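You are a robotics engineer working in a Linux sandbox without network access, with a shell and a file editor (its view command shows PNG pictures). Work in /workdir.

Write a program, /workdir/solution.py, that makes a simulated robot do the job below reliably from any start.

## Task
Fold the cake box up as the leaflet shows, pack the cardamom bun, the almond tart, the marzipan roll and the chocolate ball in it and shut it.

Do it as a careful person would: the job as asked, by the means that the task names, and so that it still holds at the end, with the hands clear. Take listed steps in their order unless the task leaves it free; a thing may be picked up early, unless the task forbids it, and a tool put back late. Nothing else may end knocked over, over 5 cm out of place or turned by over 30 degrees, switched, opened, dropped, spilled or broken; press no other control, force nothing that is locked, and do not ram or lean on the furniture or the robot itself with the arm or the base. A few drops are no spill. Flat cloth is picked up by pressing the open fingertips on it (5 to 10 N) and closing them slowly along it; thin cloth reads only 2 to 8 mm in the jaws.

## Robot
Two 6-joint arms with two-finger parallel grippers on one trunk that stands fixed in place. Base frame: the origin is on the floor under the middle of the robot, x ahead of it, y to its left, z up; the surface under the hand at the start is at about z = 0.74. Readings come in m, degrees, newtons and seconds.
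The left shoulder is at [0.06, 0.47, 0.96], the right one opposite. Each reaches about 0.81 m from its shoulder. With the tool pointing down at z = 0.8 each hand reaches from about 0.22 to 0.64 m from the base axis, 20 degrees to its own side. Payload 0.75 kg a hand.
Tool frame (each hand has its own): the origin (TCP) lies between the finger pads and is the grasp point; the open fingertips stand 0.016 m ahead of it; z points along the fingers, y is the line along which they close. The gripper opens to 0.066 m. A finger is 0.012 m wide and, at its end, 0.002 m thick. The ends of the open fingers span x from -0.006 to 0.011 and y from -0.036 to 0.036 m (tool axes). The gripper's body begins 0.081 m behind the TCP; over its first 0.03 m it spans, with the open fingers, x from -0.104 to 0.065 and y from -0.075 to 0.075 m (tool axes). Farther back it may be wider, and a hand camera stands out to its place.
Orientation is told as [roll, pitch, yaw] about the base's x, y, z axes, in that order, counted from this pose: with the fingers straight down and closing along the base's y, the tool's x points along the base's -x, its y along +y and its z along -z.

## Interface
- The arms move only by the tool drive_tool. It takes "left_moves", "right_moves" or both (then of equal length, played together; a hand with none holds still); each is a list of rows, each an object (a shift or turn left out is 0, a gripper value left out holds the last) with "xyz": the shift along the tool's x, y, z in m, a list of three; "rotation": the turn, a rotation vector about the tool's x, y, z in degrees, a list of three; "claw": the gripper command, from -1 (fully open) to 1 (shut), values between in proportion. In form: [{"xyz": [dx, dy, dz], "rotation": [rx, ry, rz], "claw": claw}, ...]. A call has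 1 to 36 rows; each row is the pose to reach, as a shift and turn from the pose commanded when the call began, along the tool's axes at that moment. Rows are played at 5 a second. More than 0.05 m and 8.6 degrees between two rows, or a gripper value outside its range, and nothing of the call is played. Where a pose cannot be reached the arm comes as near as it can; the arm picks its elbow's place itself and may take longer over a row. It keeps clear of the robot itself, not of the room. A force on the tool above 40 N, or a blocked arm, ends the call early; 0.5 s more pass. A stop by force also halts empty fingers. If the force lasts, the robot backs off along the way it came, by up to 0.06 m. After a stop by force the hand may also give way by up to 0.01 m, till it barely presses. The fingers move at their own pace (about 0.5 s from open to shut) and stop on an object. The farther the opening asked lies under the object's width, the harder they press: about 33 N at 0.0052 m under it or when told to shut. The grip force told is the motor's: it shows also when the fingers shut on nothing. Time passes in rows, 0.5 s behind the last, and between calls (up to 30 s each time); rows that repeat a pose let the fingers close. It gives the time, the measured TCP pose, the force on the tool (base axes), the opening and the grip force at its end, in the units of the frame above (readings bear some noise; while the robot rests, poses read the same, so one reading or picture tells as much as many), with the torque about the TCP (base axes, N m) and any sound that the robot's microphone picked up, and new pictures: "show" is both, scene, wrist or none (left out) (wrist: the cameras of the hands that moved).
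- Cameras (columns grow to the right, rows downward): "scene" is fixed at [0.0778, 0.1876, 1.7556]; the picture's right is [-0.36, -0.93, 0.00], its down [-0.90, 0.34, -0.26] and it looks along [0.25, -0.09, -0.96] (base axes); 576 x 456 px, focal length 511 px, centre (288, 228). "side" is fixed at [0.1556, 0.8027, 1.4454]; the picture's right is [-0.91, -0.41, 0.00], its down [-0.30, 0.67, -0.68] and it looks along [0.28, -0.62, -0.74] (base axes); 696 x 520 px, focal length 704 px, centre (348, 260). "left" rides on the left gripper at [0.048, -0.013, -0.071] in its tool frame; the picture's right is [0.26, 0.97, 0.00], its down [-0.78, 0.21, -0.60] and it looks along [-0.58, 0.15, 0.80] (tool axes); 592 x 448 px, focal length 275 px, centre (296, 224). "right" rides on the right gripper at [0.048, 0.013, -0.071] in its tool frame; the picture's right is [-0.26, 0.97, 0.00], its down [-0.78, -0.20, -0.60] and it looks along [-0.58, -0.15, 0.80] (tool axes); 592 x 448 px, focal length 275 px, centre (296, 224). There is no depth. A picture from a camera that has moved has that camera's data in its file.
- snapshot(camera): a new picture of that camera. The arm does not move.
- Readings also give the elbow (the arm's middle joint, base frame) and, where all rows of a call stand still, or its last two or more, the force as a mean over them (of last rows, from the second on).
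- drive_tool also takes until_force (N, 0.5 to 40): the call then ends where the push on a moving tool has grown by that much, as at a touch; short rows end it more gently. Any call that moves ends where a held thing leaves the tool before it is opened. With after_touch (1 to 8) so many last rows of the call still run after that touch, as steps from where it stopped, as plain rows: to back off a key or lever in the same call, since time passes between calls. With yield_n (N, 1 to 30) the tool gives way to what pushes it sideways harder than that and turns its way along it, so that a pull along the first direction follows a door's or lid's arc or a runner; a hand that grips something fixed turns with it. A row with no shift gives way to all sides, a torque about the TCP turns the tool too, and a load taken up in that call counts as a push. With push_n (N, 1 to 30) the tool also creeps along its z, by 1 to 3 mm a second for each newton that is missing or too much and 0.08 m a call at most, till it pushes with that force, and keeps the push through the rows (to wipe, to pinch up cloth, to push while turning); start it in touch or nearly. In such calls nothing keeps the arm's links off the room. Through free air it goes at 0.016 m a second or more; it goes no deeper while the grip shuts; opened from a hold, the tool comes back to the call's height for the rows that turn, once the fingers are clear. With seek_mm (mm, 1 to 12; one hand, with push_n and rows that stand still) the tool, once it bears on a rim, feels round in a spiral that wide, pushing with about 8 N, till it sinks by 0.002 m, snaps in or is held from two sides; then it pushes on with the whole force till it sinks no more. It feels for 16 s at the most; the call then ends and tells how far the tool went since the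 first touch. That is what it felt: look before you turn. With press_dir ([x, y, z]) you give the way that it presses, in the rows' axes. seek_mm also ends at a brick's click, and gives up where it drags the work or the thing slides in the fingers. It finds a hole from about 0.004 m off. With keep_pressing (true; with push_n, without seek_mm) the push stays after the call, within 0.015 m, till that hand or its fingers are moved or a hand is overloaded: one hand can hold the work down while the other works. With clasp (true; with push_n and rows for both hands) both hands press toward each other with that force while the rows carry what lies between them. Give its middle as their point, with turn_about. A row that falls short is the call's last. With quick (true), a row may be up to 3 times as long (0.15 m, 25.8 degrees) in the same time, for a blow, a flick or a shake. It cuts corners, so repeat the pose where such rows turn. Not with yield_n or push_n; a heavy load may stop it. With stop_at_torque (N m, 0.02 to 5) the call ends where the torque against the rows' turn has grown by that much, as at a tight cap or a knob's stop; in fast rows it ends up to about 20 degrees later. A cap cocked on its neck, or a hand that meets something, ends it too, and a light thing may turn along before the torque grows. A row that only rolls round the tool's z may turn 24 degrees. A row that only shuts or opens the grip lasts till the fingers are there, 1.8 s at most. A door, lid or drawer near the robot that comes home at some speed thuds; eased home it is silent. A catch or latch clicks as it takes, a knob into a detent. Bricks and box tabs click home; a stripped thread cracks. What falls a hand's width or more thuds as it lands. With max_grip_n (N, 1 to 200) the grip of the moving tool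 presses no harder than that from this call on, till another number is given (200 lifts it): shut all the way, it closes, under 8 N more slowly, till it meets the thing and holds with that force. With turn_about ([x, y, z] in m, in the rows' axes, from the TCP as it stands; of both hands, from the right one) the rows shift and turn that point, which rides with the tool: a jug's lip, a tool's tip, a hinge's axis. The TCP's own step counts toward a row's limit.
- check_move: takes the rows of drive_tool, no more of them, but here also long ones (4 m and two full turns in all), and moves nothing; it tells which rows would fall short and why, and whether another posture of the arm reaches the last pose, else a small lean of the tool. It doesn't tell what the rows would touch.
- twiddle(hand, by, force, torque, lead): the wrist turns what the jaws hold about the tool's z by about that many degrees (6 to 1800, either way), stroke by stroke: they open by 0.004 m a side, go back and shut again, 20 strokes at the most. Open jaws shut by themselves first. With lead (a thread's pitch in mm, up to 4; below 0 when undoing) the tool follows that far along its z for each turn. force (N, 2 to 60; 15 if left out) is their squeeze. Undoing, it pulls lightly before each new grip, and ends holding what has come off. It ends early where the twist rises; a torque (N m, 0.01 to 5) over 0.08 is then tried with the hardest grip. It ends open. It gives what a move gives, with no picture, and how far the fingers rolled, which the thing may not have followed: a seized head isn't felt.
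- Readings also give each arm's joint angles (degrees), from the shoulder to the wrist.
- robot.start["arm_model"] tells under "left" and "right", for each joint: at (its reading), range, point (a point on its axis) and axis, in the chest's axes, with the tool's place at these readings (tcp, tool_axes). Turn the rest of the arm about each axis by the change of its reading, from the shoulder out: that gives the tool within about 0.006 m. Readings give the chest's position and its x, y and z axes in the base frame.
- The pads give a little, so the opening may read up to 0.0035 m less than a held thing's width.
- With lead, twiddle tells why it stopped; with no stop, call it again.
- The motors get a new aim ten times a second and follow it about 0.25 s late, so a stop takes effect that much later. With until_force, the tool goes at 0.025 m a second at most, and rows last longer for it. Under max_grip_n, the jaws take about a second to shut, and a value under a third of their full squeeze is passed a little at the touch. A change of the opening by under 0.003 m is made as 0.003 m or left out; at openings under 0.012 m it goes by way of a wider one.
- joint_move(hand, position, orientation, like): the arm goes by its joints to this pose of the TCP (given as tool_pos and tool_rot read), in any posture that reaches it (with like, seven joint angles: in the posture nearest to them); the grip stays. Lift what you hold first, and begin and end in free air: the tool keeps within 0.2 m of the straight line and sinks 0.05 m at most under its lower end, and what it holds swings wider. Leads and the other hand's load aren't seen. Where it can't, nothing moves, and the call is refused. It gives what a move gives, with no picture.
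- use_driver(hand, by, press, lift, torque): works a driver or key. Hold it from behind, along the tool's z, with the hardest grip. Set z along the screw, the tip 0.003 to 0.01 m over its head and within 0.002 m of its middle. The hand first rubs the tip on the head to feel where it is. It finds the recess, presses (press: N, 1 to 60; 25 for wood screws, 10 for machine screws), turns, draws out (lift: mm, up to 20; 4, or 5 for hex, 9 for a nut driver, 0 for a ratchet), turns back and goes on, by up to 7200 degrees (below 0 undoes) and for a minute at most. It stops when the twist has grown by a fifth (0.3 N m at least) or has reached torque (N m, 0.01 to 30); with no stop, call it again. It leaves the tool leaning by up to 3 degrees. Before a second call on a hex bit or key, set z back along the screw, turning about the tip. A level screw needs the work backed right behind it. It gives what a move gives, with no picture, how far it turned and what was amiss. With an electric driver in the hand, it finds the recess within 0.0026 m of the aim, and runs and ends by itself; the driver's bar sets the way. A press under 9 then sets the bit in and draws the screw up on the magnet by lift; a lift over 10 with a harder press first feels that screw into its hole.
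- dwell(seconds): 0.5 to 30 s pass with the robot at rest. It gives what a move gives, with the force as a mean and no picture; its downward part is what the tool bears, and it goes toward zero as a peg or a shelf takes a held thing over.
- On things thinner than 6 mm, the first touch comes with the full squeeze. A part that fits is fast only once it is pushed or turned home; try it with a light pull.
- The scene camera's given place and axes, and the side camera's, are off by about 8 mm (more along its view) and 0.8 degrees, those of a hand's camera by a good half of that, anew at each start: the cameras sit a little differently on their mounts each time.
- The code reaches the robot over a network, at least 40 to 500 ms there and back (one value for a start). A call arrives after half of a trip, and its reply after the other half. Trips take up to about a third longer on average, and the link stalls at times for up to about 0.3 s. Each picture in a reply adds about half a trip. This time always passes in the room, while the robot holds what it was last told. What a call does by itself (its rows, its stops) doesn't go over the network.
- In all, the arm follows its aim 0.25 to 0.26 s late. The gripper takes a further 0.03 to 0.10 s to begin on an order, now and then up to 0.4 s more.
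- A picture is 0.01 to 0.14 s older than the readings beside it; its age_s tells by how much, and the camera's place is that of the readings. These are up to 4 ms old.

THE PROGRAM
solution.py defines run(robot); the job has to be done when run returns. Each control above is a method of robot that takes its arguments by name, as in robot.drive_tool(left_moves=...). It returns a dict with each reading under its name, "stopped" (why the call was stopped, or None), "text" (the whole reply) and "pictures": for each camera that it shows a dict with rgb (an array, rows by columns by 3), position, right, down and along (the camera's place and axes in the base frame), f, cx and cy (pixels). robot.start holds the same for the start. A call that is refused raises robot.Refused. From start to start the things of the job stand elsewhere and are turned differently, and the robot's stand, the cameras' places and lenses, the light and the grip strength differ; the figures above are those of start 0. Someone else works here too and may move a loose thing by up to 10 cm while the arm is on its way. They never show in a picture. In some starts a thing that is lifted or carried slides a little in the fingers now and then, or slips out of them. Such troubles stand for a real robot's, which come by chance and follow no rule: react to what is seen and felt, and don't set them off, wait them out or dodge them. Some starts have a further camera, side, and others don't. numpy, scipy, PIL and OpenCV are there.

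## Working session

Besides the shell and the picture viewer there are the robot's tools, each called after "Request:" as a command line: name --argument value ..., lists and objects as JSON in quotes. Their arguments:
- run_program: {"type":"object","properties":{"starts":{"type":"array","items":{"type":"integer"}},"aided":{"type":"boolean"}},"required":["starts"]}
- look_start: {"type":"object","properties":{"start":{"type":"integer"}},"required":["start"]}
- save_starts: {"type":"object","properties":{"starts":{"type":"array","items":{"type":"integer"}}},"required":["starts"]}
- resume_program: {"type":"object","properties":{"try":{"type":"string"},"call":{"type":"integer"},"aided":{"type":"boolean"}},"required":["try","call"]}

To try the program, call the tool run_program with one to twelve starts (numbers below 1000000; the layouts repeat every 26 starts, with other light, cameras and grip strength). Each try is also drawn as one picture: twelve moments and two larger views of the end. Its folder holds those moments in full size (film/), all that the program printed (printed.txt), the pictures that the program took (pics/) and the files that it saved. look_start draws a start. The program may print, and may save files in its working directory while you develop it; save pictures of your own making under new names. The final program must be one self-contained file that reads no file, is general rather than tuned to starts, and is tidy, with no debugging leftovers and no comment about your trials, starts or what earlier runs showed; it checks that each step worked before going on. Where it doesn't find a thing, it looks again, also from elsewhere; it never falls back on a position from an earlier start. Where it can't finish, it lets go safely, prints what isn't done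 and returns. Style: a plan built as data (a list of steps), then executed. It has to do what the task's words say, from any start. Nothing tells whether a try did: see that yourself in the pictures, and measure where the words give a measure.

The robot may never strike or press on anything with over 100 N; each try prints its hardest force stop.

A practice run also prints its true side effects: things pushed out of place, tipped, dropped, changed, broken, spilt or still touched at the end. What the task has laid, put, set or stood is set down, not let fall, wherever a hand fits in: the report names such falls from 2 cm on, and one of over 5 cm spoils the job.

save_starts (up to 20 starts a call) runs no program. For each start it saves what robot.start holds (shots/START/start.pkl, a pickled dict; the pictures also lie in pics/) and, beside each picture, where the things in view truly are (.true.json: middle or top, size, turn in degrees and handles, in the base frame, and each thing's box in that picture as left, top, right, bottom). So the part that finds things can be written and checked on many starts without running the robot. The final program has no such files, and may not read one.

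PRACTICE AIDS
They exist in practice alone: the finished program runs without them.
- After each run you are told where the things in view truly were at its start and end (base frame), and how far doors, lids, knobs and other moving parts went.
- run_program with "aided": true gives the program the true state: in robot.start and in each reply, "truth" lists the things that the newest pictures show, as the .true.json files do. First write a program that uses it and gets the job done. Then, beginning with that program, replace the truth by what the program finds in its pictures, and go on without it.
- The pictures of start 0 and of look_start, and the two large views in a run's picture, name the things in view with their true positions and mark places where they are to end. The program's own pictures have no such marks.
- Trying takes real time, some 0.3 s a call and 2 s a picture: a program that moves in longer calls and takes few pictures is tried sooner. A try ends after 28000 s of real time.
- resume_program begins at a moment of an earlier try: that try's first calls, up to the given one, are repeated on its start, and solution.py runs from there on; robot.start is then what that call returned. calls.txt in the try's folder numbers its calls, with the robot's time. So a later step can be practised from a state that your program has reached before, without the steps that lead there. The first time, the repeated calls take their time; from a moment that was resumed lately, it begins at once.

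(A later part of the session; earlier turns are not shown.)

Request:
run_program --starts '[287,288,291,293,296,297,302,303,307,311]'

```text
start 287: the program ran to its end; ended at 1923 s after 1958 calls; force stops 22, the hardest at 55 N; side effects: none; picture: runs/093_start287/film.png
truly, at the start (base frame, m): cake box middle [0.36, 0.041, 0.741], turned 7.0 degrees; cardamom bun middle [0.406, -0.358, 0.757], turned -13.0 degrees; cake box inside top [0.36, 0.043, 0.743], turned 7.0 degrees; almond tart middle [0.507, -0.287, 0.757], turned 71.0 degrees; marzipan roll middle [0.423, -0.266, 0.756], turned 82.0 degrees; chocolate ball middle [0.486, -0.379, 0.759], turned -13.0 degrees; cake box left side middle [0.243, 0.027, 0.741], turned to -0.0 degrees (shut 90.0, open 0.0); cake tray middle [0.455, -0.321, 0.745], turned -13.0 degrees; cake box left front ear middle [0.256, -0.075, 0.741], turned to -0.0 degrees (shut 90.0, open 0.0); cake box front wall middle [0.373, -0.061, 0.741], turned to -0.0 degrees (shut 90.0, open 0.0); cake box wall top middle [0.377, -0.091, 0.741], turned to -0.0 degrees (shut 90.0, open 0.0); cake box left back ear middle [0.231, 0.129, 0.741], turned to 0.0 degrees (shut 90.0, open 0.0); cake box inner wall middle [0.38, -0.12, 0.741], turned to -0.0 degrees (shut 90.0, open 0.0); cake box back wall middle [0.348, 0.144, 0.741], turned to -0.0 degrees (shut 90.0, open 0.0); cake box right side middle [0.478, 0.056, 0.741], turned to -0.0 degrees (shut 90.0, open 0.0); cake box right front ear middle [0.49, -0.046, 0.741], turned to -0.0 degrees (shut 90.0, open 0.0)
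truly, at the end (base frame, m): cake box middle [0.339, 0.103, 0.741], turned -6.0 degrees; cardamom bun middle [0.369, 0.134, 0.756], turned 70.0 degrees; cake box inside top [0.34, 0.105, 0.743], turned -6.0 degrees; almond tart middle [0.319, 0.094, 0.756], turned 78.0 degrees; marzipan roll middle [0.389, 0.083, 0.755], turned 58.0 degrees; chocolate ball middle [0.301, 0.151, 0.758], turned 20.0 degrees; cake tray middle [0.455, -0.321, 0.745], turned -13.0 degrees; cake box left back ear middle [0.286, 0.183, 0.768], turned to 89.5 degrees (shut 90.0, open 0.0); cake box back wall middle [0.348, 0.18, 0.768], turned to 88.4 degrees (shut 90.0, open 0.0); cake box right back ear middle [0.409, 0.167, 0.768], turned to 94.1 degrees (shut 90.0, open 0.0); cake box lid middle [0.34, 0.11, 0.792], turned to 93.9 degrees (shut 90.0, open 0.0); cake box left lid wing middle [0.254, 0.117, 0.771], turned to 91.8 degrees (shut 90.0, open 0.0); cake box left side middle [0.248, 0.113, 0.768], turned to 89.6 degrees (shut 90.0, open 0.0); cake box right lid wing middle [0.425, 0.098, 0.771], turned to 92.5 degrees (shut 90.0, open 0.0); cake box right side middle [0.43, 0.093, 0.768], turned to 89.8 degrees (shut 90.0, open 0.0); cake box wall top middle [0.331, 0.03, 0.795], turned to 83.7 degrees (shut 90.0, open 0.0)
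truly, parts that move: cake box left side turns from 90 (shut) to 0 (open) degrees: -0 at the start, -0 to 148.8 on the way, 89.6 at the end; cake box left front ear turns from 90 (shut) to 0 (open) degrees: -0 at the start, -29.7 to 153.4 on the way, 89.6 at the end; cake box front wall turns from 90 (shut) to 0 (open) degrees: -0 at the start, -0.1 to 90.6 on the way, 89.6 at the end; cake box wall top turns from 90 (shut) to 0 (open) degrees: -0 at the start, -0.1 to 97.9 on the way, 83.7 at the end; cake box left back ear turns from 90 (shut) to 0 (open) degrees: 0 at the start, -30.2 to 164.5 on the way, 89.5 at the end; cake box inner wall turns from 90 (shut) to 0 (open) degrees: -0 at the start, -0 to 109 on the way, 96.6 at the end; cake box back wall turns from 90 (shut) to 0 (open) degrees: -0 at the start, -0.8 to 90.9 on the way, 88.4 at the end; cake box right side turns from 90 (shut) to 0 (open) degrees: -0 at the start, -0 to 154.4 on the way, 89.8 at the end
The box is folded, packed and shut.

start 288: the program ran to its end; ended at 2130 s after 1786 calls; force stops 12, the hardest at 48 N; side effects: none; picture: runs/093_start288/film.png
truly, at the start (base frame, m): cake box middle [0.364, 0.149, 0.741], turned -4.0 degrees; cardamom bun middle [0.411, -0.212, 0.757], turned -89.0 degrees; cake box inside top [0.364, 0.151, 0.743], turned -4.0 degrees; almond tart middle [0.505, -0.293, 0.757], turned -5.0 degrees; marzipan roll middle [0.504, -0.206, 0.756], turned 6.0 degrees; chocolate ball middle [0.41, -0.295, 0.759], turned -89.0 degrees; cake box front wall middle [0.357, 0.046, 0.741], turned to -0.0 degrees (shut 90.0, open 0.0); cake box wall top middle [0.355, 0.017, 0.741], turned to -0.0 degrees (shut 90.0, open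 0.0); cake box inner wall middle [0.353, -0.013, 0.741], turned to -0.0 degrees (shut 90.0, open 0.0); cake box left front ear middle [0.239, 0.055, 0.741], turned to -0.0 degrees (shut 90.0, open 0.0); cake box right front ear middle [0.475, 0.039, 0.741], turned to -0.0 degrees (shut 90.0, open 0.0); cake box left side middle [0.246, 0.158, 0.741], turned to -0.0 degrees (shut 90.0, open 0.0); cake box right side middle [0.482, 0.141, 0.741], turned to -0.0 degrees (shut 90.0, open 0.0); cake tray middle [0.459, -0.251, 0.745], turned -89.0 degrees; cake box back wall middle [0.371, 0.252, 0.741], turned to -0.0 degrees (shut 90.0, open 0.0); cake box left back ear middle [0.253, 0.26, 0.741], turned to 0.0 degrees (shut 90.0, open 0.0)
truly, at the end (base frame, m): cake box middle [0.346, 0.117, 0.741], turned -5.0 degrees; cardamom bun middle [0.372, 0.149, 0.756], turned -34.0 degrees; cake box inside top [0.346, 0.119, 0.743], turned -5.0 degrees; almond tart middle [0.321, 0.106, 0.756], turned 79.0 degrees; marzipan roll middle [0.394, 0.098, 0.755], turned 60.0 degrees; chocolate ball middle [0.303, 0.161, 0.758], turned -68.0 degrees; cake tray middle [0.459, -0.251, 0.745], turned -89.0 degrees; cake box left back ear middle [0.29, 0.195, 0.768], turned to 89.8 degrees (shut 90.0, open 0.0); cake box back wall middle [0.352, 0.194, 0.768], turned to 87.8 degrees (shut 90.0, open 0.0); cake box right back ear middle [0.414, 0.185, 0.768], turned to 90.0 degrees (shut 90.0, open 0.0); cake box lid middle [0.346, 0.124, 0.792], turned to 94.5 degrees (shut 90.0, open 0.0); cake box left lid wing middle [0.26, 0.129, 0.771], turned to 90.4 degrees (shut 90.0, open 0.0); cake box left side middle [0.255, 0.125, 0.768], turned to 89.9 degrees (shut 90.0, open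 0.0); cake box right lid wing middle [0.433, 0.114, 0.771], turned to 90.3 degrees (shut 90.0, open 0.0); cake box right side middle [0.437, 0.109, 0.768], turned to 89.9 degrees (shut 90.0, open 0.0); cake box wall top middle [0.34, 0.044, 0.795], turned to 87.0 degrees (shut 90.0, open 0.0)
truly, parts that move: cake box front wall turns from 90 (shut) to 0 (open) degrees: -0 at the start, -0.1 to 90.8 on the way, 89.5 at the end; cake box wall top turns from 90 (shut) to 0 (open) degrees: -0 at the start, -0.1 to 97.9 on the way, 87 at the end; cake box inner wall turns from 90 (shut) to 0 (open) degrees: -0 at the start, -0 to 109 on the way, 93.4 at the end; cake box left front ear turns from 90 (shut) to 0 (open) degrees: -0 at the start, -42.1 to 151.1 on the way, 89.6 at the end; cake box right front ear turns from 90 (shut) to 0 (open) degrees: -0 at the start, -29.3 to 145.2 on the way, 89.6 at the end; cake box left side turns from 90 (shut) to 0 (open) degrees: -0 at the start, -0 to 150.2 on the way, 89.9 at the end; cake box right side turns from 90 (shut) to 0 (open) degrees: -0 at the start, -0 to 147.4 on the way, 89.9 at the end; cake box back wall turns from 90 (shut) to 0 (open) degrees: -0 at the start, -1.1 to 90.9 on the way, 87.8 at the end
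The box is folded, packed and shut.

start 291: the program ran to its end; ended at 2664 s after 2630 calls; force stops 14, the hardest at 57 N; side effects: none; picture: runs/093_start291/film.png
truly, at the start (base frame, m): cake box middle [0.344, 0.155, 0.741], turned 11.0 degrees; cardamom bun middle [0.414, -0.102, 0.757], turned -127.0 degrees; cake box inside top [0.343, 0.156, 0.743], turned 11.0 degrees; almond tart middle [0.439, -0.224, 0.757], turned -43.0 degrees; marzipan roll middle [0.491, -0.155, 0.756], turned -32.0 degrees; chocolate ball middle [0.362, -0.167, 0.759], turned -127.0 degrees; cake box front wall middle [0.364, 0.053, 0.741], turned to -0.0 degrees (shut 90.0, open 0.0); cake box wall top middle [0.37, 0.024, 0.741], turned to -0.0 degrees (shut 90.0, open 0.0); cake box inner wall middle [0.376, -0.005, 0.741], turned to -0.0 degrees (shut 90.0, open 0.0); cake box left front ear middle [0.248, 0.031, 0.741], turned to -0.0 degrees (shut 90.0, open 0.0); cake box left side middle [0.228, 0.131, 0.741], turned to 0.0 degrees (shut 90.0, open 0.0); cake box right front ear middle [0.48, 0.078, 0.741], turned to -0.0 degrees (shut 90.0, open 0.0); cake box right side middle [0.459, 0.178, 0.741], turned to -0.0 degrees (shut 90.0, open 0.0); cake tray middle [0.428, -0.163, 0.745], turned -127.0 degrees; cake box back wall middle [0.323, 0.256, 0.741], turned to -0.0 degrees (shut 90.0, open 0.0); cake box left back ear middle [0.208, 0.232, 0.741], turned to 0.0 degrees (shut 90.0, open 0.0)
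truly, at the end (base frame, m): cake box middle [0.349, 0.114, 0.741], turned -5.0 degrees; cardamom bun middle [0.374, 0.147, 0.756], turned -87.0 degrees; cake box inside top [0.349, 0.116, 0.743], turned -5.0 degrees; almond tart middle [0.324, 0.1, 0.756], turned -99.0 degrees; marzipan roll middle [0.398, 0.095, 0.755], turned 59.0 degrees; chocolate ball middle [0.306, 0.162, 0.758], turned -123.0 degrees; cake box left back ear middle [0.294, 0.192, 0.768], turned to 92.3 degrees (shut 90.0, open 0.0); cake box back wall middle [0.356, 0.191, 0.768], turned to 88.1 degrees (shut 90.0, open 0.0); cake tray middle [0.429, -0.166, 0.745], turned -127.0 degrees; cake box right back ear middle [0.418, 0.18, 0.768], turned to 92.4 degrees (shut 90.0, open 0.0); cake box lid middle [0.35, 0.121, 0.791], turned to 94.5 degrees (shut 90.0, open 0.0); cake box left lid wing middle [0.263, 0.127, 0.771], turned to 90.4 degrees (shut 90.0, open 0.0); cake box left side middle [0.258, 0.123, 0.768], turned to 90.0 degrees (shut 90.0, open 0.0); cake box right lid wing middle [0.435, 0.11, 0.771], turned to 91.6 degrees (shut 90.0, open 0.0); cake box right side middle [0.44, 0.106, 0.768], turned to 90.0 degrees (shut 90.0, open 0.0); cake box wall top middle [0.342, 0.041, 0.795], turned to 85.5 degrees (shut 90.0, open 0.0)
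truly, parts that move: cake box front wall turns from 90 (shut) to 0 (open) degrees: -0 at the start, -0.1 to 91 on the way, 89.5 at the end; cake box wall top turns from 90 (shut) to 0 (open) degrees: -0 at the start, -0.1 to 97.8 on the way, 85.5 at the end; cake box inner wall turns from 90 (shut) to 0 (open) degrees: -0 at the start, -0.3 to 109 on the way, 94.9 at the end; cake box left front ear turns from 90 (shut) to 0 (open) degrees: -0 at the start, -42.3 to 147.3 on the way, 89.6 at the end; cake box left side turns from 90 (shut) to 0 (open) degrees: 0 at the start, 0 to 150.4 on the way, 90 at the end; cake box right front ear turns from 90 (shut) to 0 (open) degrees: -0 at the start, -46.3 to 142.6 on the way, 89.6 at the end; cake box right side turns from 90 (shut) to 0 (open) degrees: -0 at the start, -0.1 to 151.2 on the way, 90 at the end; cake box back wall turns from 90 (shut) to 0 (open) degrees: -0 at the start, -1.1 to 90.9 on the way, 88.1 at the end
The box is folded, packed and shut.

start 293: the program ran to its end; ended at 1732 s after 1808 calls; force stops 19, the hardest at 52 N; side effects: none; picture: runs/093_start293/film.png
truly, at the start (base frame, m): cake box middle [0.32, 0.179, 0.741], turned 23.0 degrees; cardamom bun middle [0.401, -0.116, 0.757], turned -122.0 degrees; cake box inside top [0.32, 0.181, 0.743], turned 23.0 degrees; almond tart middle [0.435, -0.236, 0.757], turned -38.0 degrees; marzipan roll middle [0.482, -0.163, 0.756], turned -27.0 degrees; chocolate ball middle [0.355, -0.185, 0.759], turned -122.0 degrees; cake box front wall middle [0.36, 0.084, 0.741], turned to -0.0 degrees (shut 90.0, open 0.0); cake box wall top middle [0.372, 0.056, 0.741], turned to -0.0 degrees (shut 90.0, open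 0.0); cake box inner wall middle [0.383, 0.029, 0.741], turned to -0.0 degrees (shut 90.0, open 0.0); cake box left front ear middle [0.251, 0.039, 0.741], turned to -0.0 degrees (shut 90.0, open 0.0); cake box left side middle [0.211, 0.133, 0.741], turned to -0.0 degrees (shut 90.0, open 0.0); cake box right front ear middle [0.469, 0.13, 0.741], turned to -0.0 degrees (shut 90.0, open 0.0); cake tray middle [0.42, -0.175, 0.745], turned -122.0 degrees; cake box right side middle [0.429, 0.225, 0.741], turned to -0.0 degrees (shut 90.0, open 0.0); cake box back wall middle [0.28, 0.274, 0.741], turned to -0.0 degrees (shut 90.0, open 0.0); cake box left back ear middle [0.172, 0.228, 0.741], turned to 0.0 degrees (shut 90.0, open 0.0)
truly, at the end (base frame, m): cake box middle [0.342, 0.12, 0.741], turned -5.0 degrees; cardamom bun middle [0.368, 0.15, 0.756], turned -81.0 degrees; cake box inside top [0.342, 0.122, 0.743], turned -5.0 degrees; almond tart middle [0.319, 0.105, 0.756], turned -104.0 degrees; marzipan roll middle [0.393, 0.102, 0.755], turned 60.0 degrees; chocolate ball middle [0.3, 0.165, 0.758], turned -116.0 degrees; cake box back wall middle [0.349, 0.197, 0.768], turned to 88.2 degrees (shut 90.0, open 0.0); cake tray middle [0.421, -0.182, 0.745], turned -121.0 degrees; cake box right back ear middle [0.411, 0.185, 0.768], turned to 94.1 degrees (shut 90.0, open 0.0); cake box lid middle [0.343, 0.127, 0.791], turned to 94.4 degrees (shut 90.0, open 0.0); cake box left lid wing middle [0.256, 0.132, 0.771], turned to 90.4 degrees (shut 90.0, open 0.0); cake box left side middle [0.251, 0.128, 0.768], turned to 89.9 degrees (shut 90.0, open 0.0); cake box right lid wing middle [0.429, 0.117, 0.771], turned to 90.7 degrees (shut 90.0, open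 0.0); cake box right side middle [0.434, 0.112, 0.768], turned to 89.9 degrees (shut 90.0, open 0.0); cake box wall top middle [0.336, 0.047, 0.795], turned to 86.1 degrees (shut 90.0, open 0.0); cake box left front ear middle [0.274, 0.052, 0.768], turned to 89.6 degrees (shut 90.0, open 0.0)
truly, parts that move: cake box front wall turns from 90 (shut) to 0 (open) degrees: -0 at the start, -0.1 to 90.9 on the way, 89.5 at the end; cake box wall top turns from 90 (shut) to 0 (open) degrees: -0 at the start, -0.1 to 97.6 on the way, 86.1 at the end; cake box inner wall turns from 90 (shut) to 0 (open) degrees: -0 at the start, -0 to 109.3 on the way, 94.3 at the end; cake box left front ear turns from 90 (shut) to 0 (open) degrees: -0 at the start, -27.8 to 147.9 on the way, 89.6 at the end; cake box left side turns from 90 (shut) to 0 (open) degrees: -0 at the start, -0 to 148.3 on the way, 89.9 at the end; cake box right front ear turns from 90 (shut) to 0 (open) degrees: -0 at the start, -34.2 to 144.1 on the way, 89.6 at the end; cake box right side turns from 90 (shut) to 0 (open) degrees: -0 at the start, -0 to 148.6 on the way, 89.9 at the end; cake box back wall turns from 90 (shut) to 0 (open) degrees: -0 at the start, -0.9 to 91 on the way, 88.2 at the end
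The box is folded, packed and shut.

start 296: the program ran to its end; ended at 1943 s after 1949 calls; force stops 22, the hardest at 60 N; side effects: none; picture: runs/093_start296/film.png
truly, at the start (base frame, m): cake box middle [0.385, 0.105, 0.741], turned 6.0 degrees; cardamom bun middle [0.526, -0.328, 0.757], turned 98.0 degrees; cake box inside top [0.385, 0.107, 0.743], turned 6.0 degrees; almond tart middle [0.423, -0.258, 0.757], turned -178.0 degrees; marzipan roll middle [0.434, -0.344, 0.756], turned -167.0 degrees; chocolate ball middle [0.518, -0.246, 0.759], turned 98.0 degrees; cake box front wall middle [0.395, 0.003, 0.741], turned to -0.0 degrees (shut 90.0, open 0.0); cake box wall top middle [0.398, -0.027, 0.741], turned to -0.0 degrees (shut 90.0, open 0.0); cake box left front ear middle [0.277, -0.008, 0.741], turned to -0.0 degrees (shut 90.0, open 0.0); cake box left side middle [0.267, 0.094, 0.741], turned to -0.0 degrees (shut 90.0, open 0.0); cake box inner wall middle [0.4, -0.056, 0.741], turned to -0.0 degrees (shut 90.0, open 0.0); cake box right front ear middle [0.512, 0.015, 0.741], turned to -0.0 degrees (shut 90.0, open 0.0); cake box right side middle [0.502, 0.117, 0.741], turned to -0.0 degrees (shut 90.0, open 0.0); cake box back wall middle [0.375, 0.208, 0.741], turned to -0.0 degrees (shut 90.0, open 0.0); cake box left back ear middle [0.257, 0.196, 0.741], turned to 0.0 degrees (shut 90.0, open 0.0); cake box right back ear middle [0.492, 0.219, 0.741], turned to 0.0 degrees (shut 90.0, open 0.0)
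truly, at the end (base frame, m): cake box middle [0.343, 0.111, 0.741], turned -6.0 degrees; cardamom bun middle [0.369, 0.142, 0.756], turned 121.0 degrees; cake box inside top [0.343, 0.113, 0.743], turned -6.0 degrees; almond tart middle [0.318, 0.097, 0.756], turned -101.0 degrees; marzipan roll middle [0.393, 0.09, 0.755], turned -122.0 degrees; chocolate ball middle [0.3, 0.155, 0.758], turned 132.0 degrees; cake tray middle [0.474, -0.295, 0.745], turned 98.0 degrees; cake box left back ear middle [0.288, 0.19, 0.768], turned to 91.7 degrees (shut 90.0, open 0.0); cake box back wall middle [0.351, 0.188, 0.768], turned to 88.3 degrees (shut 90.0, open 0.0); cake box right back ear middle [0.412, 0.175, 0.768], turned to 94.4 degrees (shut 90.0, open 0.0); cake box lid middle [0.343, 0.118, 0.792], turned to 94.1 degrees (shut 90.0, open 0.0); cake box left lid wing middle [0.256, 0.125, 0.771], turned to 89.3 degrees (shut 90.0, open 0.0); cake box left side middle [0.252, 0.121, 0.768], turned to 89.7 degrees (shut 90.0, open 0.0); cake box right lid wing middle [0.428, 0.106, 0.771], turned to 93.7 degrees (shut 90.0, open 0.0); cake box right side middle [0.434, 0.101, 0.768], turned to 89.8 degrees (shut 90.0, open 0.0); cake box wall top middle [0.335, 0.038, 0.795], turned to 84.1 degrees (shut 90.0, open 0.0)
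truly, parts that move: cake box front wall turns from 90 (shut) to 0 (open) degrees: -0 at the start, -0.1 to 91.1 on the way, 89.6 at the end; cake box wall top turns from 90 (shut) to 0 (open) degrees: -0 at the start, -0.1 to 97.2 on the way, 84.1 at the end; cake box left front ear turns from 90 (shut) to 0 (open) degrees: -0 at the start, -32.3 to 149.5 on the way, 89.6 at the end; cake box left side turns from 90 (shut) to 0 (open) degrees: -0 at the start, -0 to 147.9 on the way, 89.7 at the end; cake box inner wall turns from 90 (shut) to 0 (open) degrees: -0 at the start, -0.2 to 109.7 on the way, 96.2 at the end; cake box right front ear turns from 90 (shut) to 0 (open) degrees: -0 at the start, -33.6 to 144.1 on the way, 89.6 at the end; cake box right side turns from 90 (shut) to 0 (open) degrees: -0 at the start, -0 to 148.3 on the way, 89.8 at the end; cake box back wall turns from 90 (shut) to 0 (open) degrees: -0 at the start, -1.3 to 91 on the way, 88.3 at the end
The box is folded, packed and shut.

start 297: the program ran to its end; ended at 2519 s after 2385 calls; force stops 33, the hardest at 53 N; side effects: none; picture: runs/093_start297/film.png
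truly, at the start (base frame, m): cake box middle [0.337, 0.249, 0.741], turned -27.0 degrees; cardamom bun middle [0.488, -0.108, 0.757], turned -142.0 degrees; cake box inside top [0.337, 0.251, 0.743], turned -27.0 degrees; almond tart middle [0.48, -0.232, 0.757], turned -58.0 degrees; marzipan roll middle [0.548, -0.179, 0.756], turned -47.0 degrees; chocolate ball middle [0.421, -0.157, 0.759], turned -142.0 degrees; cake box front wall middle [0.29, 0.157, 0.741], turned to -0.0 degrees (shut 90.0, open 0.0); cake tray middle [0.486, -0.17, 0.745], turned -142.0 degrees; cake box wall top middle [0.276, 0.13, 0.741], turned to -0.0 degrees (shut 90.0, open 0.0); cake box inner wall middle [0.263, 0.104, 0.741], turned to -0.0 degrees (shut 90.0, open 0.0); cake box right front ear middle [0.396, 0.104, 0.741], turned to -0.0 degrees (shut 90.0, open 0.0); cake box right side middle [0.442, 0.196, 0.741], turned to -0.0 degrees (shut 90.0, open 0.0); cake box left front ear middle [0.185, 0.211, 0.741], turned to -0.0 degrees (shut 90.0, open 0.0); cake box left side middle [0.231, 0.302, 0.741], turned to -0.0 degrees (shut 90.0, open 0.0); cake box back wall middle [0.383, 0.341, 0.741], turned to -0.0 degrees (shut 90.0, open 0.0); cake box right back ear middle [0.488, 0.287, 0.741], turned to 0.0 degrees (shut 90.0, open 0.0)
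truly, at the end (base frame, m): cake box middle [0.346, 0.116, 0.741], turned -5.0 degrees; cardamom bun middle [0.372, 0.146, 0.756], turned -133.0 degrees; almond tart middle [0.324, 0.102, 0.756], turned -104.0 degrees; marzipan roll middle [0.395, 0.095, 0.755], turned 60.0 degrees; chocolate ball middle [0.304, 0.161, 0.758], turned -120.0 degrees; cake box left back ear middle [0.291, 0.194, 0.768], turned to 90.6 degrees (shut 90.0, open 0.0); cake box back wall middle [0.353, 0.193, 0.768], turned to 87.9 degrees (shut 90.0, open 0.0); cake box right back ear middle [0.415, 0.182, 0.768], turned to 90.6 degrees (shut 90.0, open 0.0); cake tray middle [0.486, -0.17, 0.745], turned -142.0 degrees; cake box lid middle [0.347, 0.123, 0.791], turned to 94.6 degrees (shut 90.0, open 0.0); cake box left lid wing middle [0.26, 0.128, 0.771], turned to 91.1 degrees (shut 90.0, open 0.0); cake box left side middle [0.255, 0.124, 0.768], turned to 89.9 degrees (shut 90.0, open 0.0); cake box right lid wing middle [0.433, 0.112, 0.771], turned to 90.9 degrees (shut 90.0, open 0.0); cake box right side middle [0.437, 0.107, 0.768], turned to 90.1 degrees (shut 90.0, open 0.0); cake box wall top middle [0.339, 0.042, 0.795], turned to 88.3 degrees (shut 90.0, open 0.0); cake box lid flap middle [0.34, 0.05, 0.766], turned to 83.8 degrees (shut 90.0, open 0.0)
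truly, parts that move: cake box front wall turns from 90 (shut) to 0 (open) degrees: -0 at the start, -0.1 to 90.6 on the way, 89.5 at the end; cake box wall top turns from 90 (shut) to 0 (open) degrees: -0 at the start, -0.2 to 98.2 on the way, 88.3 at the end; cake box inner wall turns from 90 (shut) to 0 (open) degrees: -0 at the start, -1.5 to 109.2 on the way, 92.1 at the end; cake box right front ear turns from 90 (shut) to 0 (open) degrees: -0 at the start, -54.6 to 144.9 on the way, 89.6 at the end; cake box right side turns from 90 (shut) to 0 (open) degrees: -0 at the start, -0 to 153.5 on the way, 90.1 at the end; cake box left front ear turns from 90 (shut) to 0 (open) degrees: -0 at the start, -52.5 to 147.9 on the way, 89.6 at the end; cake box left side turns from 90 (shut) to 0 (open) degrees: -0 at the start, -0 to 153.1 on the way, 89.9 at the end; cake box back wall turns from 90 (shut) to 0 (open) degrees: -0 at the start, -1 to 91 on the way, 87.9 at the end
The box is folded, packed and shut.

start 302: the program ran to its end; ended at 2438 s after 1986 calls; force stops 22, the hardest at 64 N; side effects: none; picture: runs/093_start302/film.png
truly, at the start (base frame, m): cake box middle [0.407, 0.261, 0.741], turned 13.0 degrees; cardamom bun middle [0.448, -0.194, 0.757], turned 28.0 degrees; cake box inside top [0.406, 0.263, 0.743], turned 13.0 degrees; almond tart middle [0.478, -0.074, 0.757], turned 112.0 degrees; marzipan roll middle [0.401, -0.113, 0.756], turned 123.0 degrees; chocolate ball middle [0.523, -0.158, 0.759], turned 28.0 degrees; cake tray middle [0.461, -0.134, 0.745], turned 28.0 degrees; cake box left side middle [0.291, 0.235, 0.741], turned to 0.0 degrees (shut 90.0, open 0.0); cake box front wall middle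 [0.429, 0.161, 0.741], turned to -0.0 degrees (shut 90.0, open 0.0); cake box left front ear middle [0.314, 0.135, 0.741], turned to -0.0 degrees (shut 90.0, open 0.0); cake box wall top middle [0.436, 0.131, 0.741], turned to -0.0 degrees (shut 90.0, open 0.0); cake box inner wall middle [0.442, 0.103, 0.741], turned to -0.0 degrees (shut 90.0, open 0.0); cake box back wall middle [0.384, 0.362, 0.741], turned to -0.0 degrees (shut 90.0, open 0.0); cake box left back ear middle [0.269, 0.335, 0.741], turned to 0.0 degrees (shut 90.0, open 0.0); cake box right side middle [0.522, 0.287, 0.741], turned to -0.0 degrees (shut 90.0, open 0.0); cake box right front ear middle [0.544, 0.187, 0.741], turned to -0.0 degrees (shut 90.0, open 0.0)
truly, at the end (base frame, m): cake box middle [0.342, 0.113, 0.741], turned -5.0 degrees; cardamom bun middle [0.369, 0.147, 0.756], turned 65.0 degrees; cake box inside top [0.342, 0.115, 0.743], turned -5.0 degrees; almond tart middle [0.317, 0.101, 0.756], turned 78.0 degrees; marzipan roll middle [0.393, 0.096, 0.755], turned 60.0 degrees; chocolate ball middle [0.301, 0.16, 0.758], turned 59.0 degrees; cake box left back ear middle [0.287, 0.192, 0.768], turned to 89.5 degrees (shut 90.0, open 0.0); cake box back wall middle [0.349, 0.19, 0.768], turned to 87.8 degrees (shut 90.0, open 0.0); cake box right back ear middle [0.411, 0.181, 0.768], turned to 89.5 degrees (shut 90.0, open 0.0); cake tray middle [0.464, -0.144, 0.745], turned 24.0 degrees; cake box lid middle [0.343, 0.12, 0.791], turned to 94.9 degrees (shut 90.0, open 0.0); cake box left lid wing middle [0.255, 0.126, 0.771], turned to 89.5 degrees (shut 90.0, open 0.0); cake box left side middle [0.251, 0.121, 0.768], turned to 89.7 degrees (shut 90.0, open 0.0);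 cake box right lid wing middle [0.428, 0.11, 0.771], turned to 93.4 degrees (shut 90.0, open 0.0); cake box right side middle [0.433, 0.105, 0.768], turned to 89.8 degrees (shut 90.0, open 0.0); cake box wall top middle [0.335, 0.04, 0.795], turned to 80.8 degrees (shut 90.0, open 0.0)
truly, parts that move: cake box left side turns from 90 (shut) to 0 (open) degrees: 0 at the start, 0 to 149.2 on the way, 89.7 at the end; cake box front wall turns from 90 (shut) to 0 (open) degrees: -0 at the start, -0.8 to 90.6 on the way, 89.5 at the end; cake box left front ear turns from 90 (shut) to 0 (open) degrees: -0 at the start, -38 to 152.2 on the way, 89.6 at the end; cake box wall top turns from 90 (shut) to 0 (open) degrees: -0 at the start, -0.1 to 97.8 on the way, 80.8 at the end; cake box inner wall turns from 90 (shut) to 0 (open) degrees: -0 at the start, -0 to 109.5 on the way, 98.3 at the end; cake box back wall turns from 90 (shut) to 0 (open) degrees: -0 at the start, -0.8 to 90.8 on the way, 87.8 at the end; cake box left back ear turns from 90 (shut) to 0 (open) degrees: 0 at the start, -37.9 to 167.3 on the way, 89.5 at the end; cake box right side turns from 90 (shut) to 0 (open) degrees: -0 at the start, -0 to 151.6 on the way, 89.8 at the end
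The box is folded, packed and shut.

start 303: the program ran to its end; ended at 2495 s after 2273 calls; force stops 17, the hardest at 52 N; side effects: none; picture: runs/093_start303/film.png
truly, at the start (base frame, m): cake box middle [0.457, 0.19, 0.741], turned -19.0 degrees; cardamom bun middle [0.461, -0.105, 0.757], turned 176.0 degrees; cake box inside top [0.458, 0.191, 0.743], turned -19.0 degrees; almond tart middle [0.372, -0.191, 0.757], turned -100.0 degrees; marzipan roll middle [0.458, -0.198, 0.756], turned -89.0 degrees; chocolate ball middle [0.378, -0.097, 0.759], turned 176.0 degrees; cake tray middle [0.418, -0.149, 0.745], turned 176.0 degrees; cake box left front ear middle [0.312, 0.131, 0.741], turned to -0.0 degrees (shut 90.0, open 0.0); cake box left side middle [0.346, 0.228, 0.741], turned to -0.0 degrees (shut 90.0, open 0.0); cake box front wall middle [0.424, 0.092, 0.741], turned to -0.0 degrees (shut 90.0, open 0.0); cake box wall top middle [0.414, 0.064, 0.741], turned to -0.0 degrees (shut 90.0, open 0.0); cake box inner wall middle [0.404, 0.036, 0.741], turned to -0.0 degrees (shut 90.0, open 0.0); cake box left back ear middle [0.38, 0.325, 0.741], turned to 0.0 degrees (shut 90.0, open 0.0); cake box back wall middle [0.491, 0.287, 0.741], turned to -0.0 degrees (shut 90.0, open 0.0); cake box right front ear middle [0.535, 0.054, 0.741], turned to -0.0 degrees (shut 90.0, open 0.0); cake box right side middle [0.569, 0.151, 0.741], turned to -0.0 degrees (shut 90.0, open 0.0)
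truly, at the end (base frame, m): cake box middle [0.334, 0.104, 0.741], turned -5.0 degrees; cardamom bun middle [0.359, 0.137, 0.756], turned -172.0 degrees; cake box inside top [0.334, 0.106, 0.743], turned -5.0 degrees; almond tart middle [0.308, 0.091, 0.756], turned -104.0 degrees; marzipan roll middle [0.383, 0.083, 0.755], turned -120.0 degrees; chocolate ball middle [0.293, 0.151, 0.758], turned -177.0 degrees; cake box left back ear middle [0.278, 0.182, 0.768], turned to 90.8 degrees (shut 90.0, open 0.0); cake box back wall middle [0.341, 0.182, 0.768], turned to 87.9 degrees (shut 90.0, open 0.0); cake tray middle [0.417, -0.155, 0.745], turned 178.0 degrees; cake box right back ear middle [0.402, 0.172, 0.768], turned to 90.9 degrees (shut 90.0, open 0.0); cake box lid middle [0.335, 0.111, 0.791], turned to 94.7 degrees (shut 90.0, open 0.0); cake box left lid wing middle [0.247, 0.116, 0.771], turned to 88.1 degrees (shut 90.0, open 0.0); cake box left side middle [0.243, 0.112, 0.768], turned to 89.8 degrees (shut 90.0, open 0.0); cake box right lid wing middle [0.421, 0.102, 0.771], turned to 91.7 degrees (shut 90.0, open 0.0); cake box right side middle [0.425, 0.097, 0.768], turned to 89.8 degrees (shut 90.0, open 0.0); cake box wall top middle [0.328, 0.031, 0.794], turned to 93.3 degrees (shut 90.0, open 0.0)
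truly, parts that move: cake box left front ear turns from 90 (shut) to 0 (open) degrees: -0 at the start, -27.9 to 148.7 on the way, 89.6 at the end; cake box left side turns from 90 (shut) to 0 (open) degrees: -0 at the start, -0 to 146.6 on the way, 89.8 at the end; cake box front wall turns from 90 (shut) to 0 (open) degrees: -0 at the start, -0.3 to 91.2 on the way, 89.5 at the end; cake box wall top turns from 90 (shut) to 0 (open) degrees: -0 at the start, -0.1 to 96.8 on the way, 93.3 at the end; cake box inner wall turns from 90 (shut) to 0 (open) degrees: -0 at the start, -0 to 108.5 on the way, 86 at the end; cake box left back ear turns from 90 (shut) to 0 (open) degrees: 0 at the start, -27.9 to 167.6 on the way, 90.8 at the end; cake box back wall turns from 90 (shut) to 0 (open) degrees: -0 at the start, -1.3 to 91 on the way, 87.9 at the end; cake box right front ear turns from 90 (shut) to 0 (open) degrees: -0 at the start, -52.3 to 145.2 on the way, 89.6 at the end
The box is folded, packed and shut.

start 307: the program ran to its end; ended at 1920 s after 1788 calls; force stops 12, the hardest at 57 N; side effects: none; picture: runs/093_start307/film.png
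truly, at the start (base frame, m): cake box middle [0.33, 0.185, 0.741], turned 33.0 degrees; cardamom bun middle [0.325, -0.263, 0.757], turned 23.0 degrees; cake box inside top [0.329, 0.187, 0.743], turned 33.0 degrees; almond tart middle [0.366, -0.146, 0.757], turned 107.0 degrees; marzipan roll middle [0.286, -0.179, 0.756], turned 118.0 degrees; chocolate ball middle [0.403, -0.234, 0.759], turned 23.0 degrees; cake tray middle [0.344, -0.204, 0.745], turned 23.0 degrees; cake box front wall middle [0.387, 0.099, 0.741], turned to -0.0 degrees (shut 90.0, open 0.0); cake box wall top middle [0.403, 0.074, 0.741], turned to -0.0 degrees (shut 90.0, open 0.0); cake box left front ear middle [0.288, 0.035, 0.741], turned to -0.0 degrees (shut 90.0, open 0.0); cake box inner wall middle [0.419, 0.049, 0.741], turned to -0.0 degrees (shut 90.0, open 0.0); cake box left side middle [0.231, 0.121, 0.741], turned to 0.0 degrees (shut 90.0, open 0.0); cake box right front ear middle [0.485, 0.164, 0.741], turned to -0.0 degrees (shut 90.0, open 0.0); cake box right side middle [0.429, 0.25, 0.741], turned to -0.0 degrees (shut 90.0, open 0.0); cake box back wall middle [0.274, 0.272, 0.741], turned to -0.0 degrees (shut 90.0, open 0.0); cake box left back ear middle [0.175, 0.206, 0.741], turned to 0.0 degrees (shut 90.0, open 0.0)
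truly, at the end (base frame, m): cake box middle [0.336, 0.114, 0.741], turned -6.0 degrees; cardamom bun middle [0.36, 0.146, 0.756], turned 107.0 degrees; cake box inside top [0.336, 0.116, 0.743], turned -6.0 degrees; almond tart middle [0.312, 0.103, 0.756], turned 81.0 degrees; marzipan roll middle [0.384, 0.095, 0.755], turned 59.0 degrees; chocolate ball middle [0.295, 0.161, 0.758], turned 41.0 degrees; cake tray middle [0.344, -0.206, 0.745], turned 22.0 degrees; cake box left back ear middle [0.281, 0.192, 0.768], turned to 91.9 degrees (shut 90.0, open 0.0); cake box back wall middle [0.343, 0.191, 0.768], turned to 88.0 degrees (shut 90.0, open 0.0); cake box right back ear middle [0.405, 0.18, 0.768], turned to 92.1 degrees (shut 90.0, open 0.0); cake box lid middle [0.336, 0.121, 0.791], turned to 94.6 degrees (shut 90.0, open 0.0); cake box left lid wing middle [0.25, 0.127, 0.771], turned to 90.7 degrees (shut 90.0, open 0.0); cake box left side middle [0.245, 0.123, 0.768], turned to 90.1 degrees (shut 90.0, open 0.0); cake box right lid wing middle [0.421, 0.11, 0.771], turned to 94.7 degrees (shut 90.0, open 0.0); cake box right side middle [0.427, 0.105, 0.768], turned to 89.8 degrees (shut 90.0, open 0.0); cake box wall top middle [0.328, 0.041, 0.795], turned to 86.4 degrees (shut 90.0, open 0.0)
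truly, parts that move: cake box front wall turns from 90 (shut) to 0 (open) degrees: -0 at the start, -0.4 to 90.8 on the way, 89.5 at the end; cake box wall top turns from 90 (shut) to 0 (open) degrees: -0 at the start, -0.1 to 98.2 on the way, 86.4 at the end; cake box left front ear turns from 90 (shut) to 0 (open) degrees: -0 at the start, -39.9 to 151.2 on the way, 89.6 at the end; cake box inner wall turns from 90 (shut) to 0 (open) degrees: -0 at the start, -0 to 109.5 on the way, 94 at the end; cake box left side turns from 90 (shut) to 0 (open) degrees: 0 at the start, 0 to 149.6 on the way, 90.1 at the end; cake box right front ear turns from 90 (shut) to 0 (open) degrees: -0 at the start, -29.7 to 147.6 on the way, 89.6 at the end; cake box right side turns from 90 (shut) to 0 (open) degrees: -0 at the start, -0 to 147.4 on the way, 89.8 at the end; cake box back wall turns from 90 (shut) to 0 (open) degrees: -0 at the start, -0.9 to 91 on the way, 88 at the end
The box is folded, packed and shut.

start 311: the program ran to its end; ended at 1670 s after 1685 calls; force stops 12, the hardest at 48 N; side effects: none; picture: runs/093_start311/film.png
truly, at the start (base frame, m): cake box middle [0.384, 0.087, 0.741], turned -10.0 degrees; cardamom bun middle [0.497, -0.261, 0.757], turned 96.0 degrees; cake box inside top [0.384, 0.089, 0.743], turned -10.0 degrees; almond tart middle [0.397, -0.189, 0.757], turned -180.0 degrees; marzipan roll middle [0.405, -0.275, 0.756], turned -169.0 degrees; chocolate ball middle [0.491, -0.179, 0.759], turned 96.0 degrees; cake box left side middle [0.267, 0.107, 0.741], turned to -0.0 degrees (shut 90.0, open 0.0); cake box front wall middle [0.366, -0.015, 0.741], turned to -0.0 degrees (shut 90.0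, open 0.0); cake box back wall middle [0.401, 0.189, 0.741], turned to -0.0 degrees (shut 90.0, open 0.0); cake box left front ear middle [0.25, 0.006, 0.741], turned to -0.0 degrees (shut 90.0, open 0.0); cake box left back ear middle [0.285, 0.208, 0.741], turned to 0.0 degrees (shut 90.0, open 0.0); cake box wall top middle [0.361, -0.044, 0.741], turned to -0.0 degrees (shut 90.0, open 0.0); cake box right side middle [0.5, 0.067, 0.741], turned to -0.0 degrees (shut 90.0, open 0.0); cake box inner wall middle [0.356, -0.073, 0.741], turned to -0.0 degrees (shut 90.0, open 0.0); cake box right front ear middle [0.483, -0.034, 0.741], turned to -0.0 degrees (shut 90.0, open 0.0); cake box right back ear middle [0.517, 0.168, 0.741], turned to 0.0 degrees (shut 90.0, open 0.0)
truly, at the end (base frame, m): cake box middle [0.354, 0.114, 0.741], turned -6.0 degrees; cardamom bun middle [0.377, 0.142, 0.756], turned 153.0 degrees; cake box inside top [0.355, 0.115, 0.743], turned -6.0 degrees; almond tart middle [0.33, 0.102, 0.756], turned -101.0 degrees; marzipan roll middle [0.398, 0.088, 0.755], turned 59.0 degrees; chocolate ball middle [0.307, 0.157, 0.758], turned 131.0 degrees; cake tray middle [0.446, -0.227, 0.745], turned 96.0 degrees; cake box left back ear middle [0.3, 0.192, 0.768], turned to 91.6 degrees (shut 90.0, open 0.0); cake box back wall middle [0.362, 0.191, 0.768], turned to 87.9 degrees (shut 90.0, open 0.0); cake box right back ear middle [0.423, 0.179, 0.768], turned to 91.7 degrees (shut 90.0, open 0.0); cake box lid middle [0.355, 0.12, 0.791], turned to 94.5 degrees (shut 90.0, open 0.0); cake box left lid wing middle [0.27, 0.126, 0.771], turned to 94.2 degrees (shut 90.0, open 0.0); cake box left side middle [0.263, 0.122, 0.768], turned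 to 90.1 degrees (shut 90.0, open 0.0); cake box right lid wing middle [0.44, 0.11, 0.771], turned to 94.0 degrees (shut 90.0, open 0.0); cake box right side middle [0.445, 0.105, 0.768], turned to 90.2 degrees (shut 90.0, open 0.0); cake box wall top middle [0.347, 0.04, 0.795], turned to 83.0 degrees (shut 90.0, open 0.0)
truly, parts that move: cake box left side turns from 90 (shut) to 0 (open) degrees: -0 at the start, -0 to 150 on the way, 90.1 at the end; cake box front wall turns from 90 (shut) to 0 (open) degrees: -0 at the start, -0.1 to 91 on the way, 89.6 at the end; cake box back wall turns from 90 (shut) to 0 (open) degrees: -0 at the start, -1.3 to 91.2 on the way, 87.9 at the end; cake box left front ear turns from 90 (shut) to 0 (open) degrees: -0 at the start, -41.8 to 150.5 on the way, 89.6 at the end; cake box left back ear turns from 90 (shut) to 0 (open) degrees: 0 at the start, -41.8 to 168.2 on the way, 91.6 at the end; cake box wall top turns from 90 (shut) to 0 (open) degrees: -0 at the start, -0.1 to 97.9 on the way, 83 at the end; cake box right side turns from 90 (shut) to 0 (open) degrees: -0 at the start, -0 to 153.4 on the way, 90.2 at the end; cake box inner wall turns from 90 (shut) to 0 (open) degrees: -0 at the start, -0 to 109.2 on the way, 97.4 at the end
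The box is folded, packed and shut.
```

```bash
cd /workdir && ls runs | grep '^093' && for d in runs/093_start*; do cmp solution.py $d/solution.py && echo "$d same"; done; ls runs/093_start291; wc -l solution.py; grep -n -i -E "truth|open\(|pickle|imwrite|\.save\(" solution.py | head; for d in runs/093_start*; do echo "== $d"; tail -n 4 $d/printed.txt; done
```

```text
093_start287
093_start288
093_start291
093_start293
093_start296
093_start297
093_start302
093_start303
093_start307
093_start311
runs/093_start287 same
runs/093_start288 same
runs/093_start291 same
runs/093_start293 same
runs/093_start296 same
runs/093_start297 same
runs/093_start302 same
runs/093_start303 same
runs/093_start307 same
runs/093_start311 same
calls.txt
film
film.png
pics
printed.txt
solution.py
2122 solution.py
== runs/093_start287
The box is folded, packed and shut.
== runs/093_start288
The box is folded, packed and shut.
== runs/093_start291
The box is folded, packed and shut.
== runs/093_start293
The box is folded, packed and shut.
== runs/093_start296
The box is folded, packed and shut.
== runs/093_start297
The box is folded, packed and shut.
== runs/093_start302
The box is folded, packed and shut.
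== runs/093_start303
The box is folded, packed and shut.
== runs/093_start307
The box is folded, packed and shut.
== runs/093_start311
The box is folded, packed and shut.
```

View /workdir/runs/093_start291/film.png

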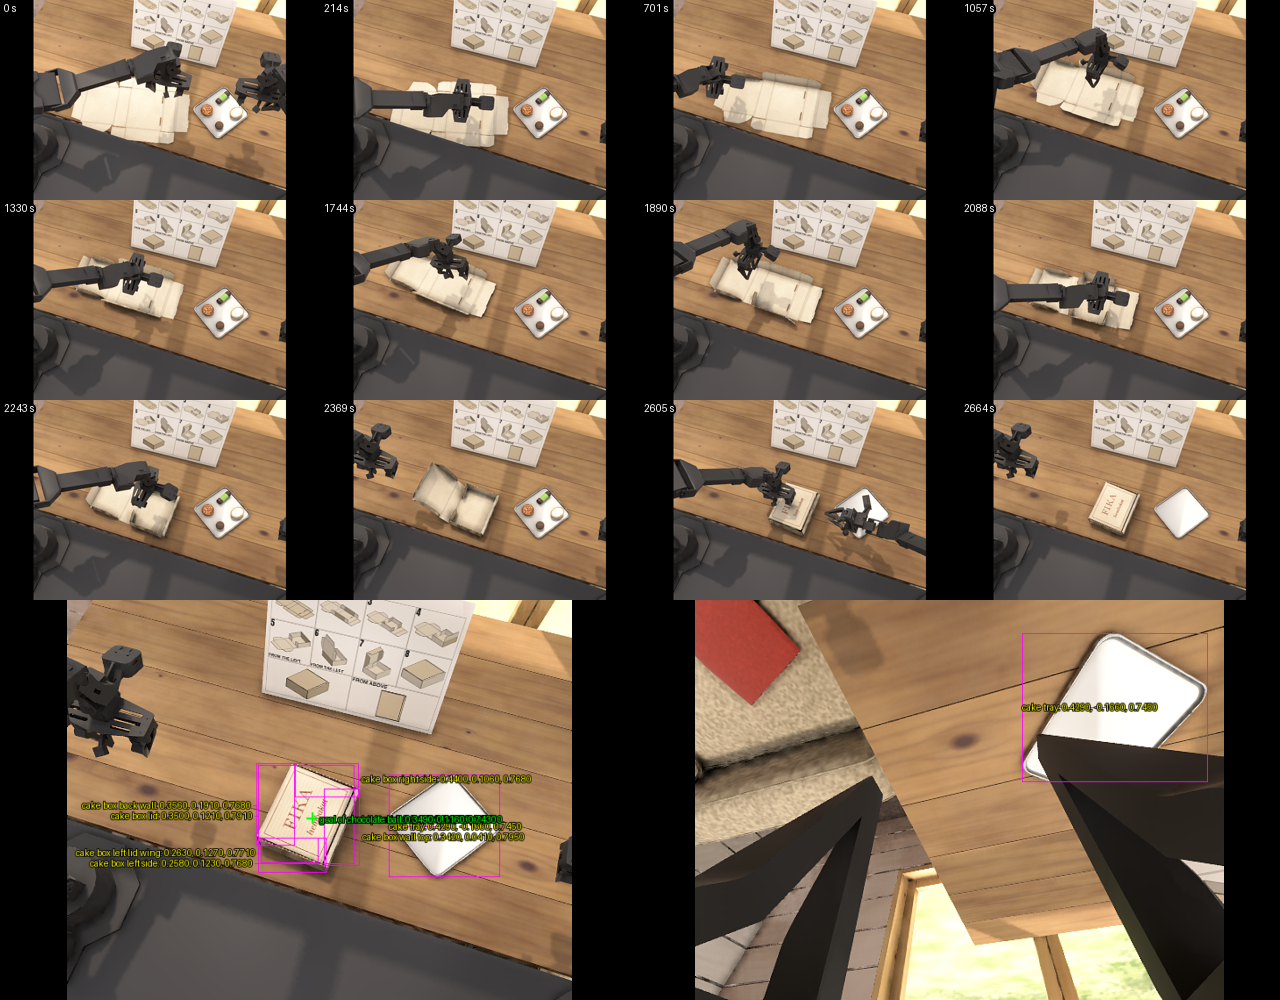

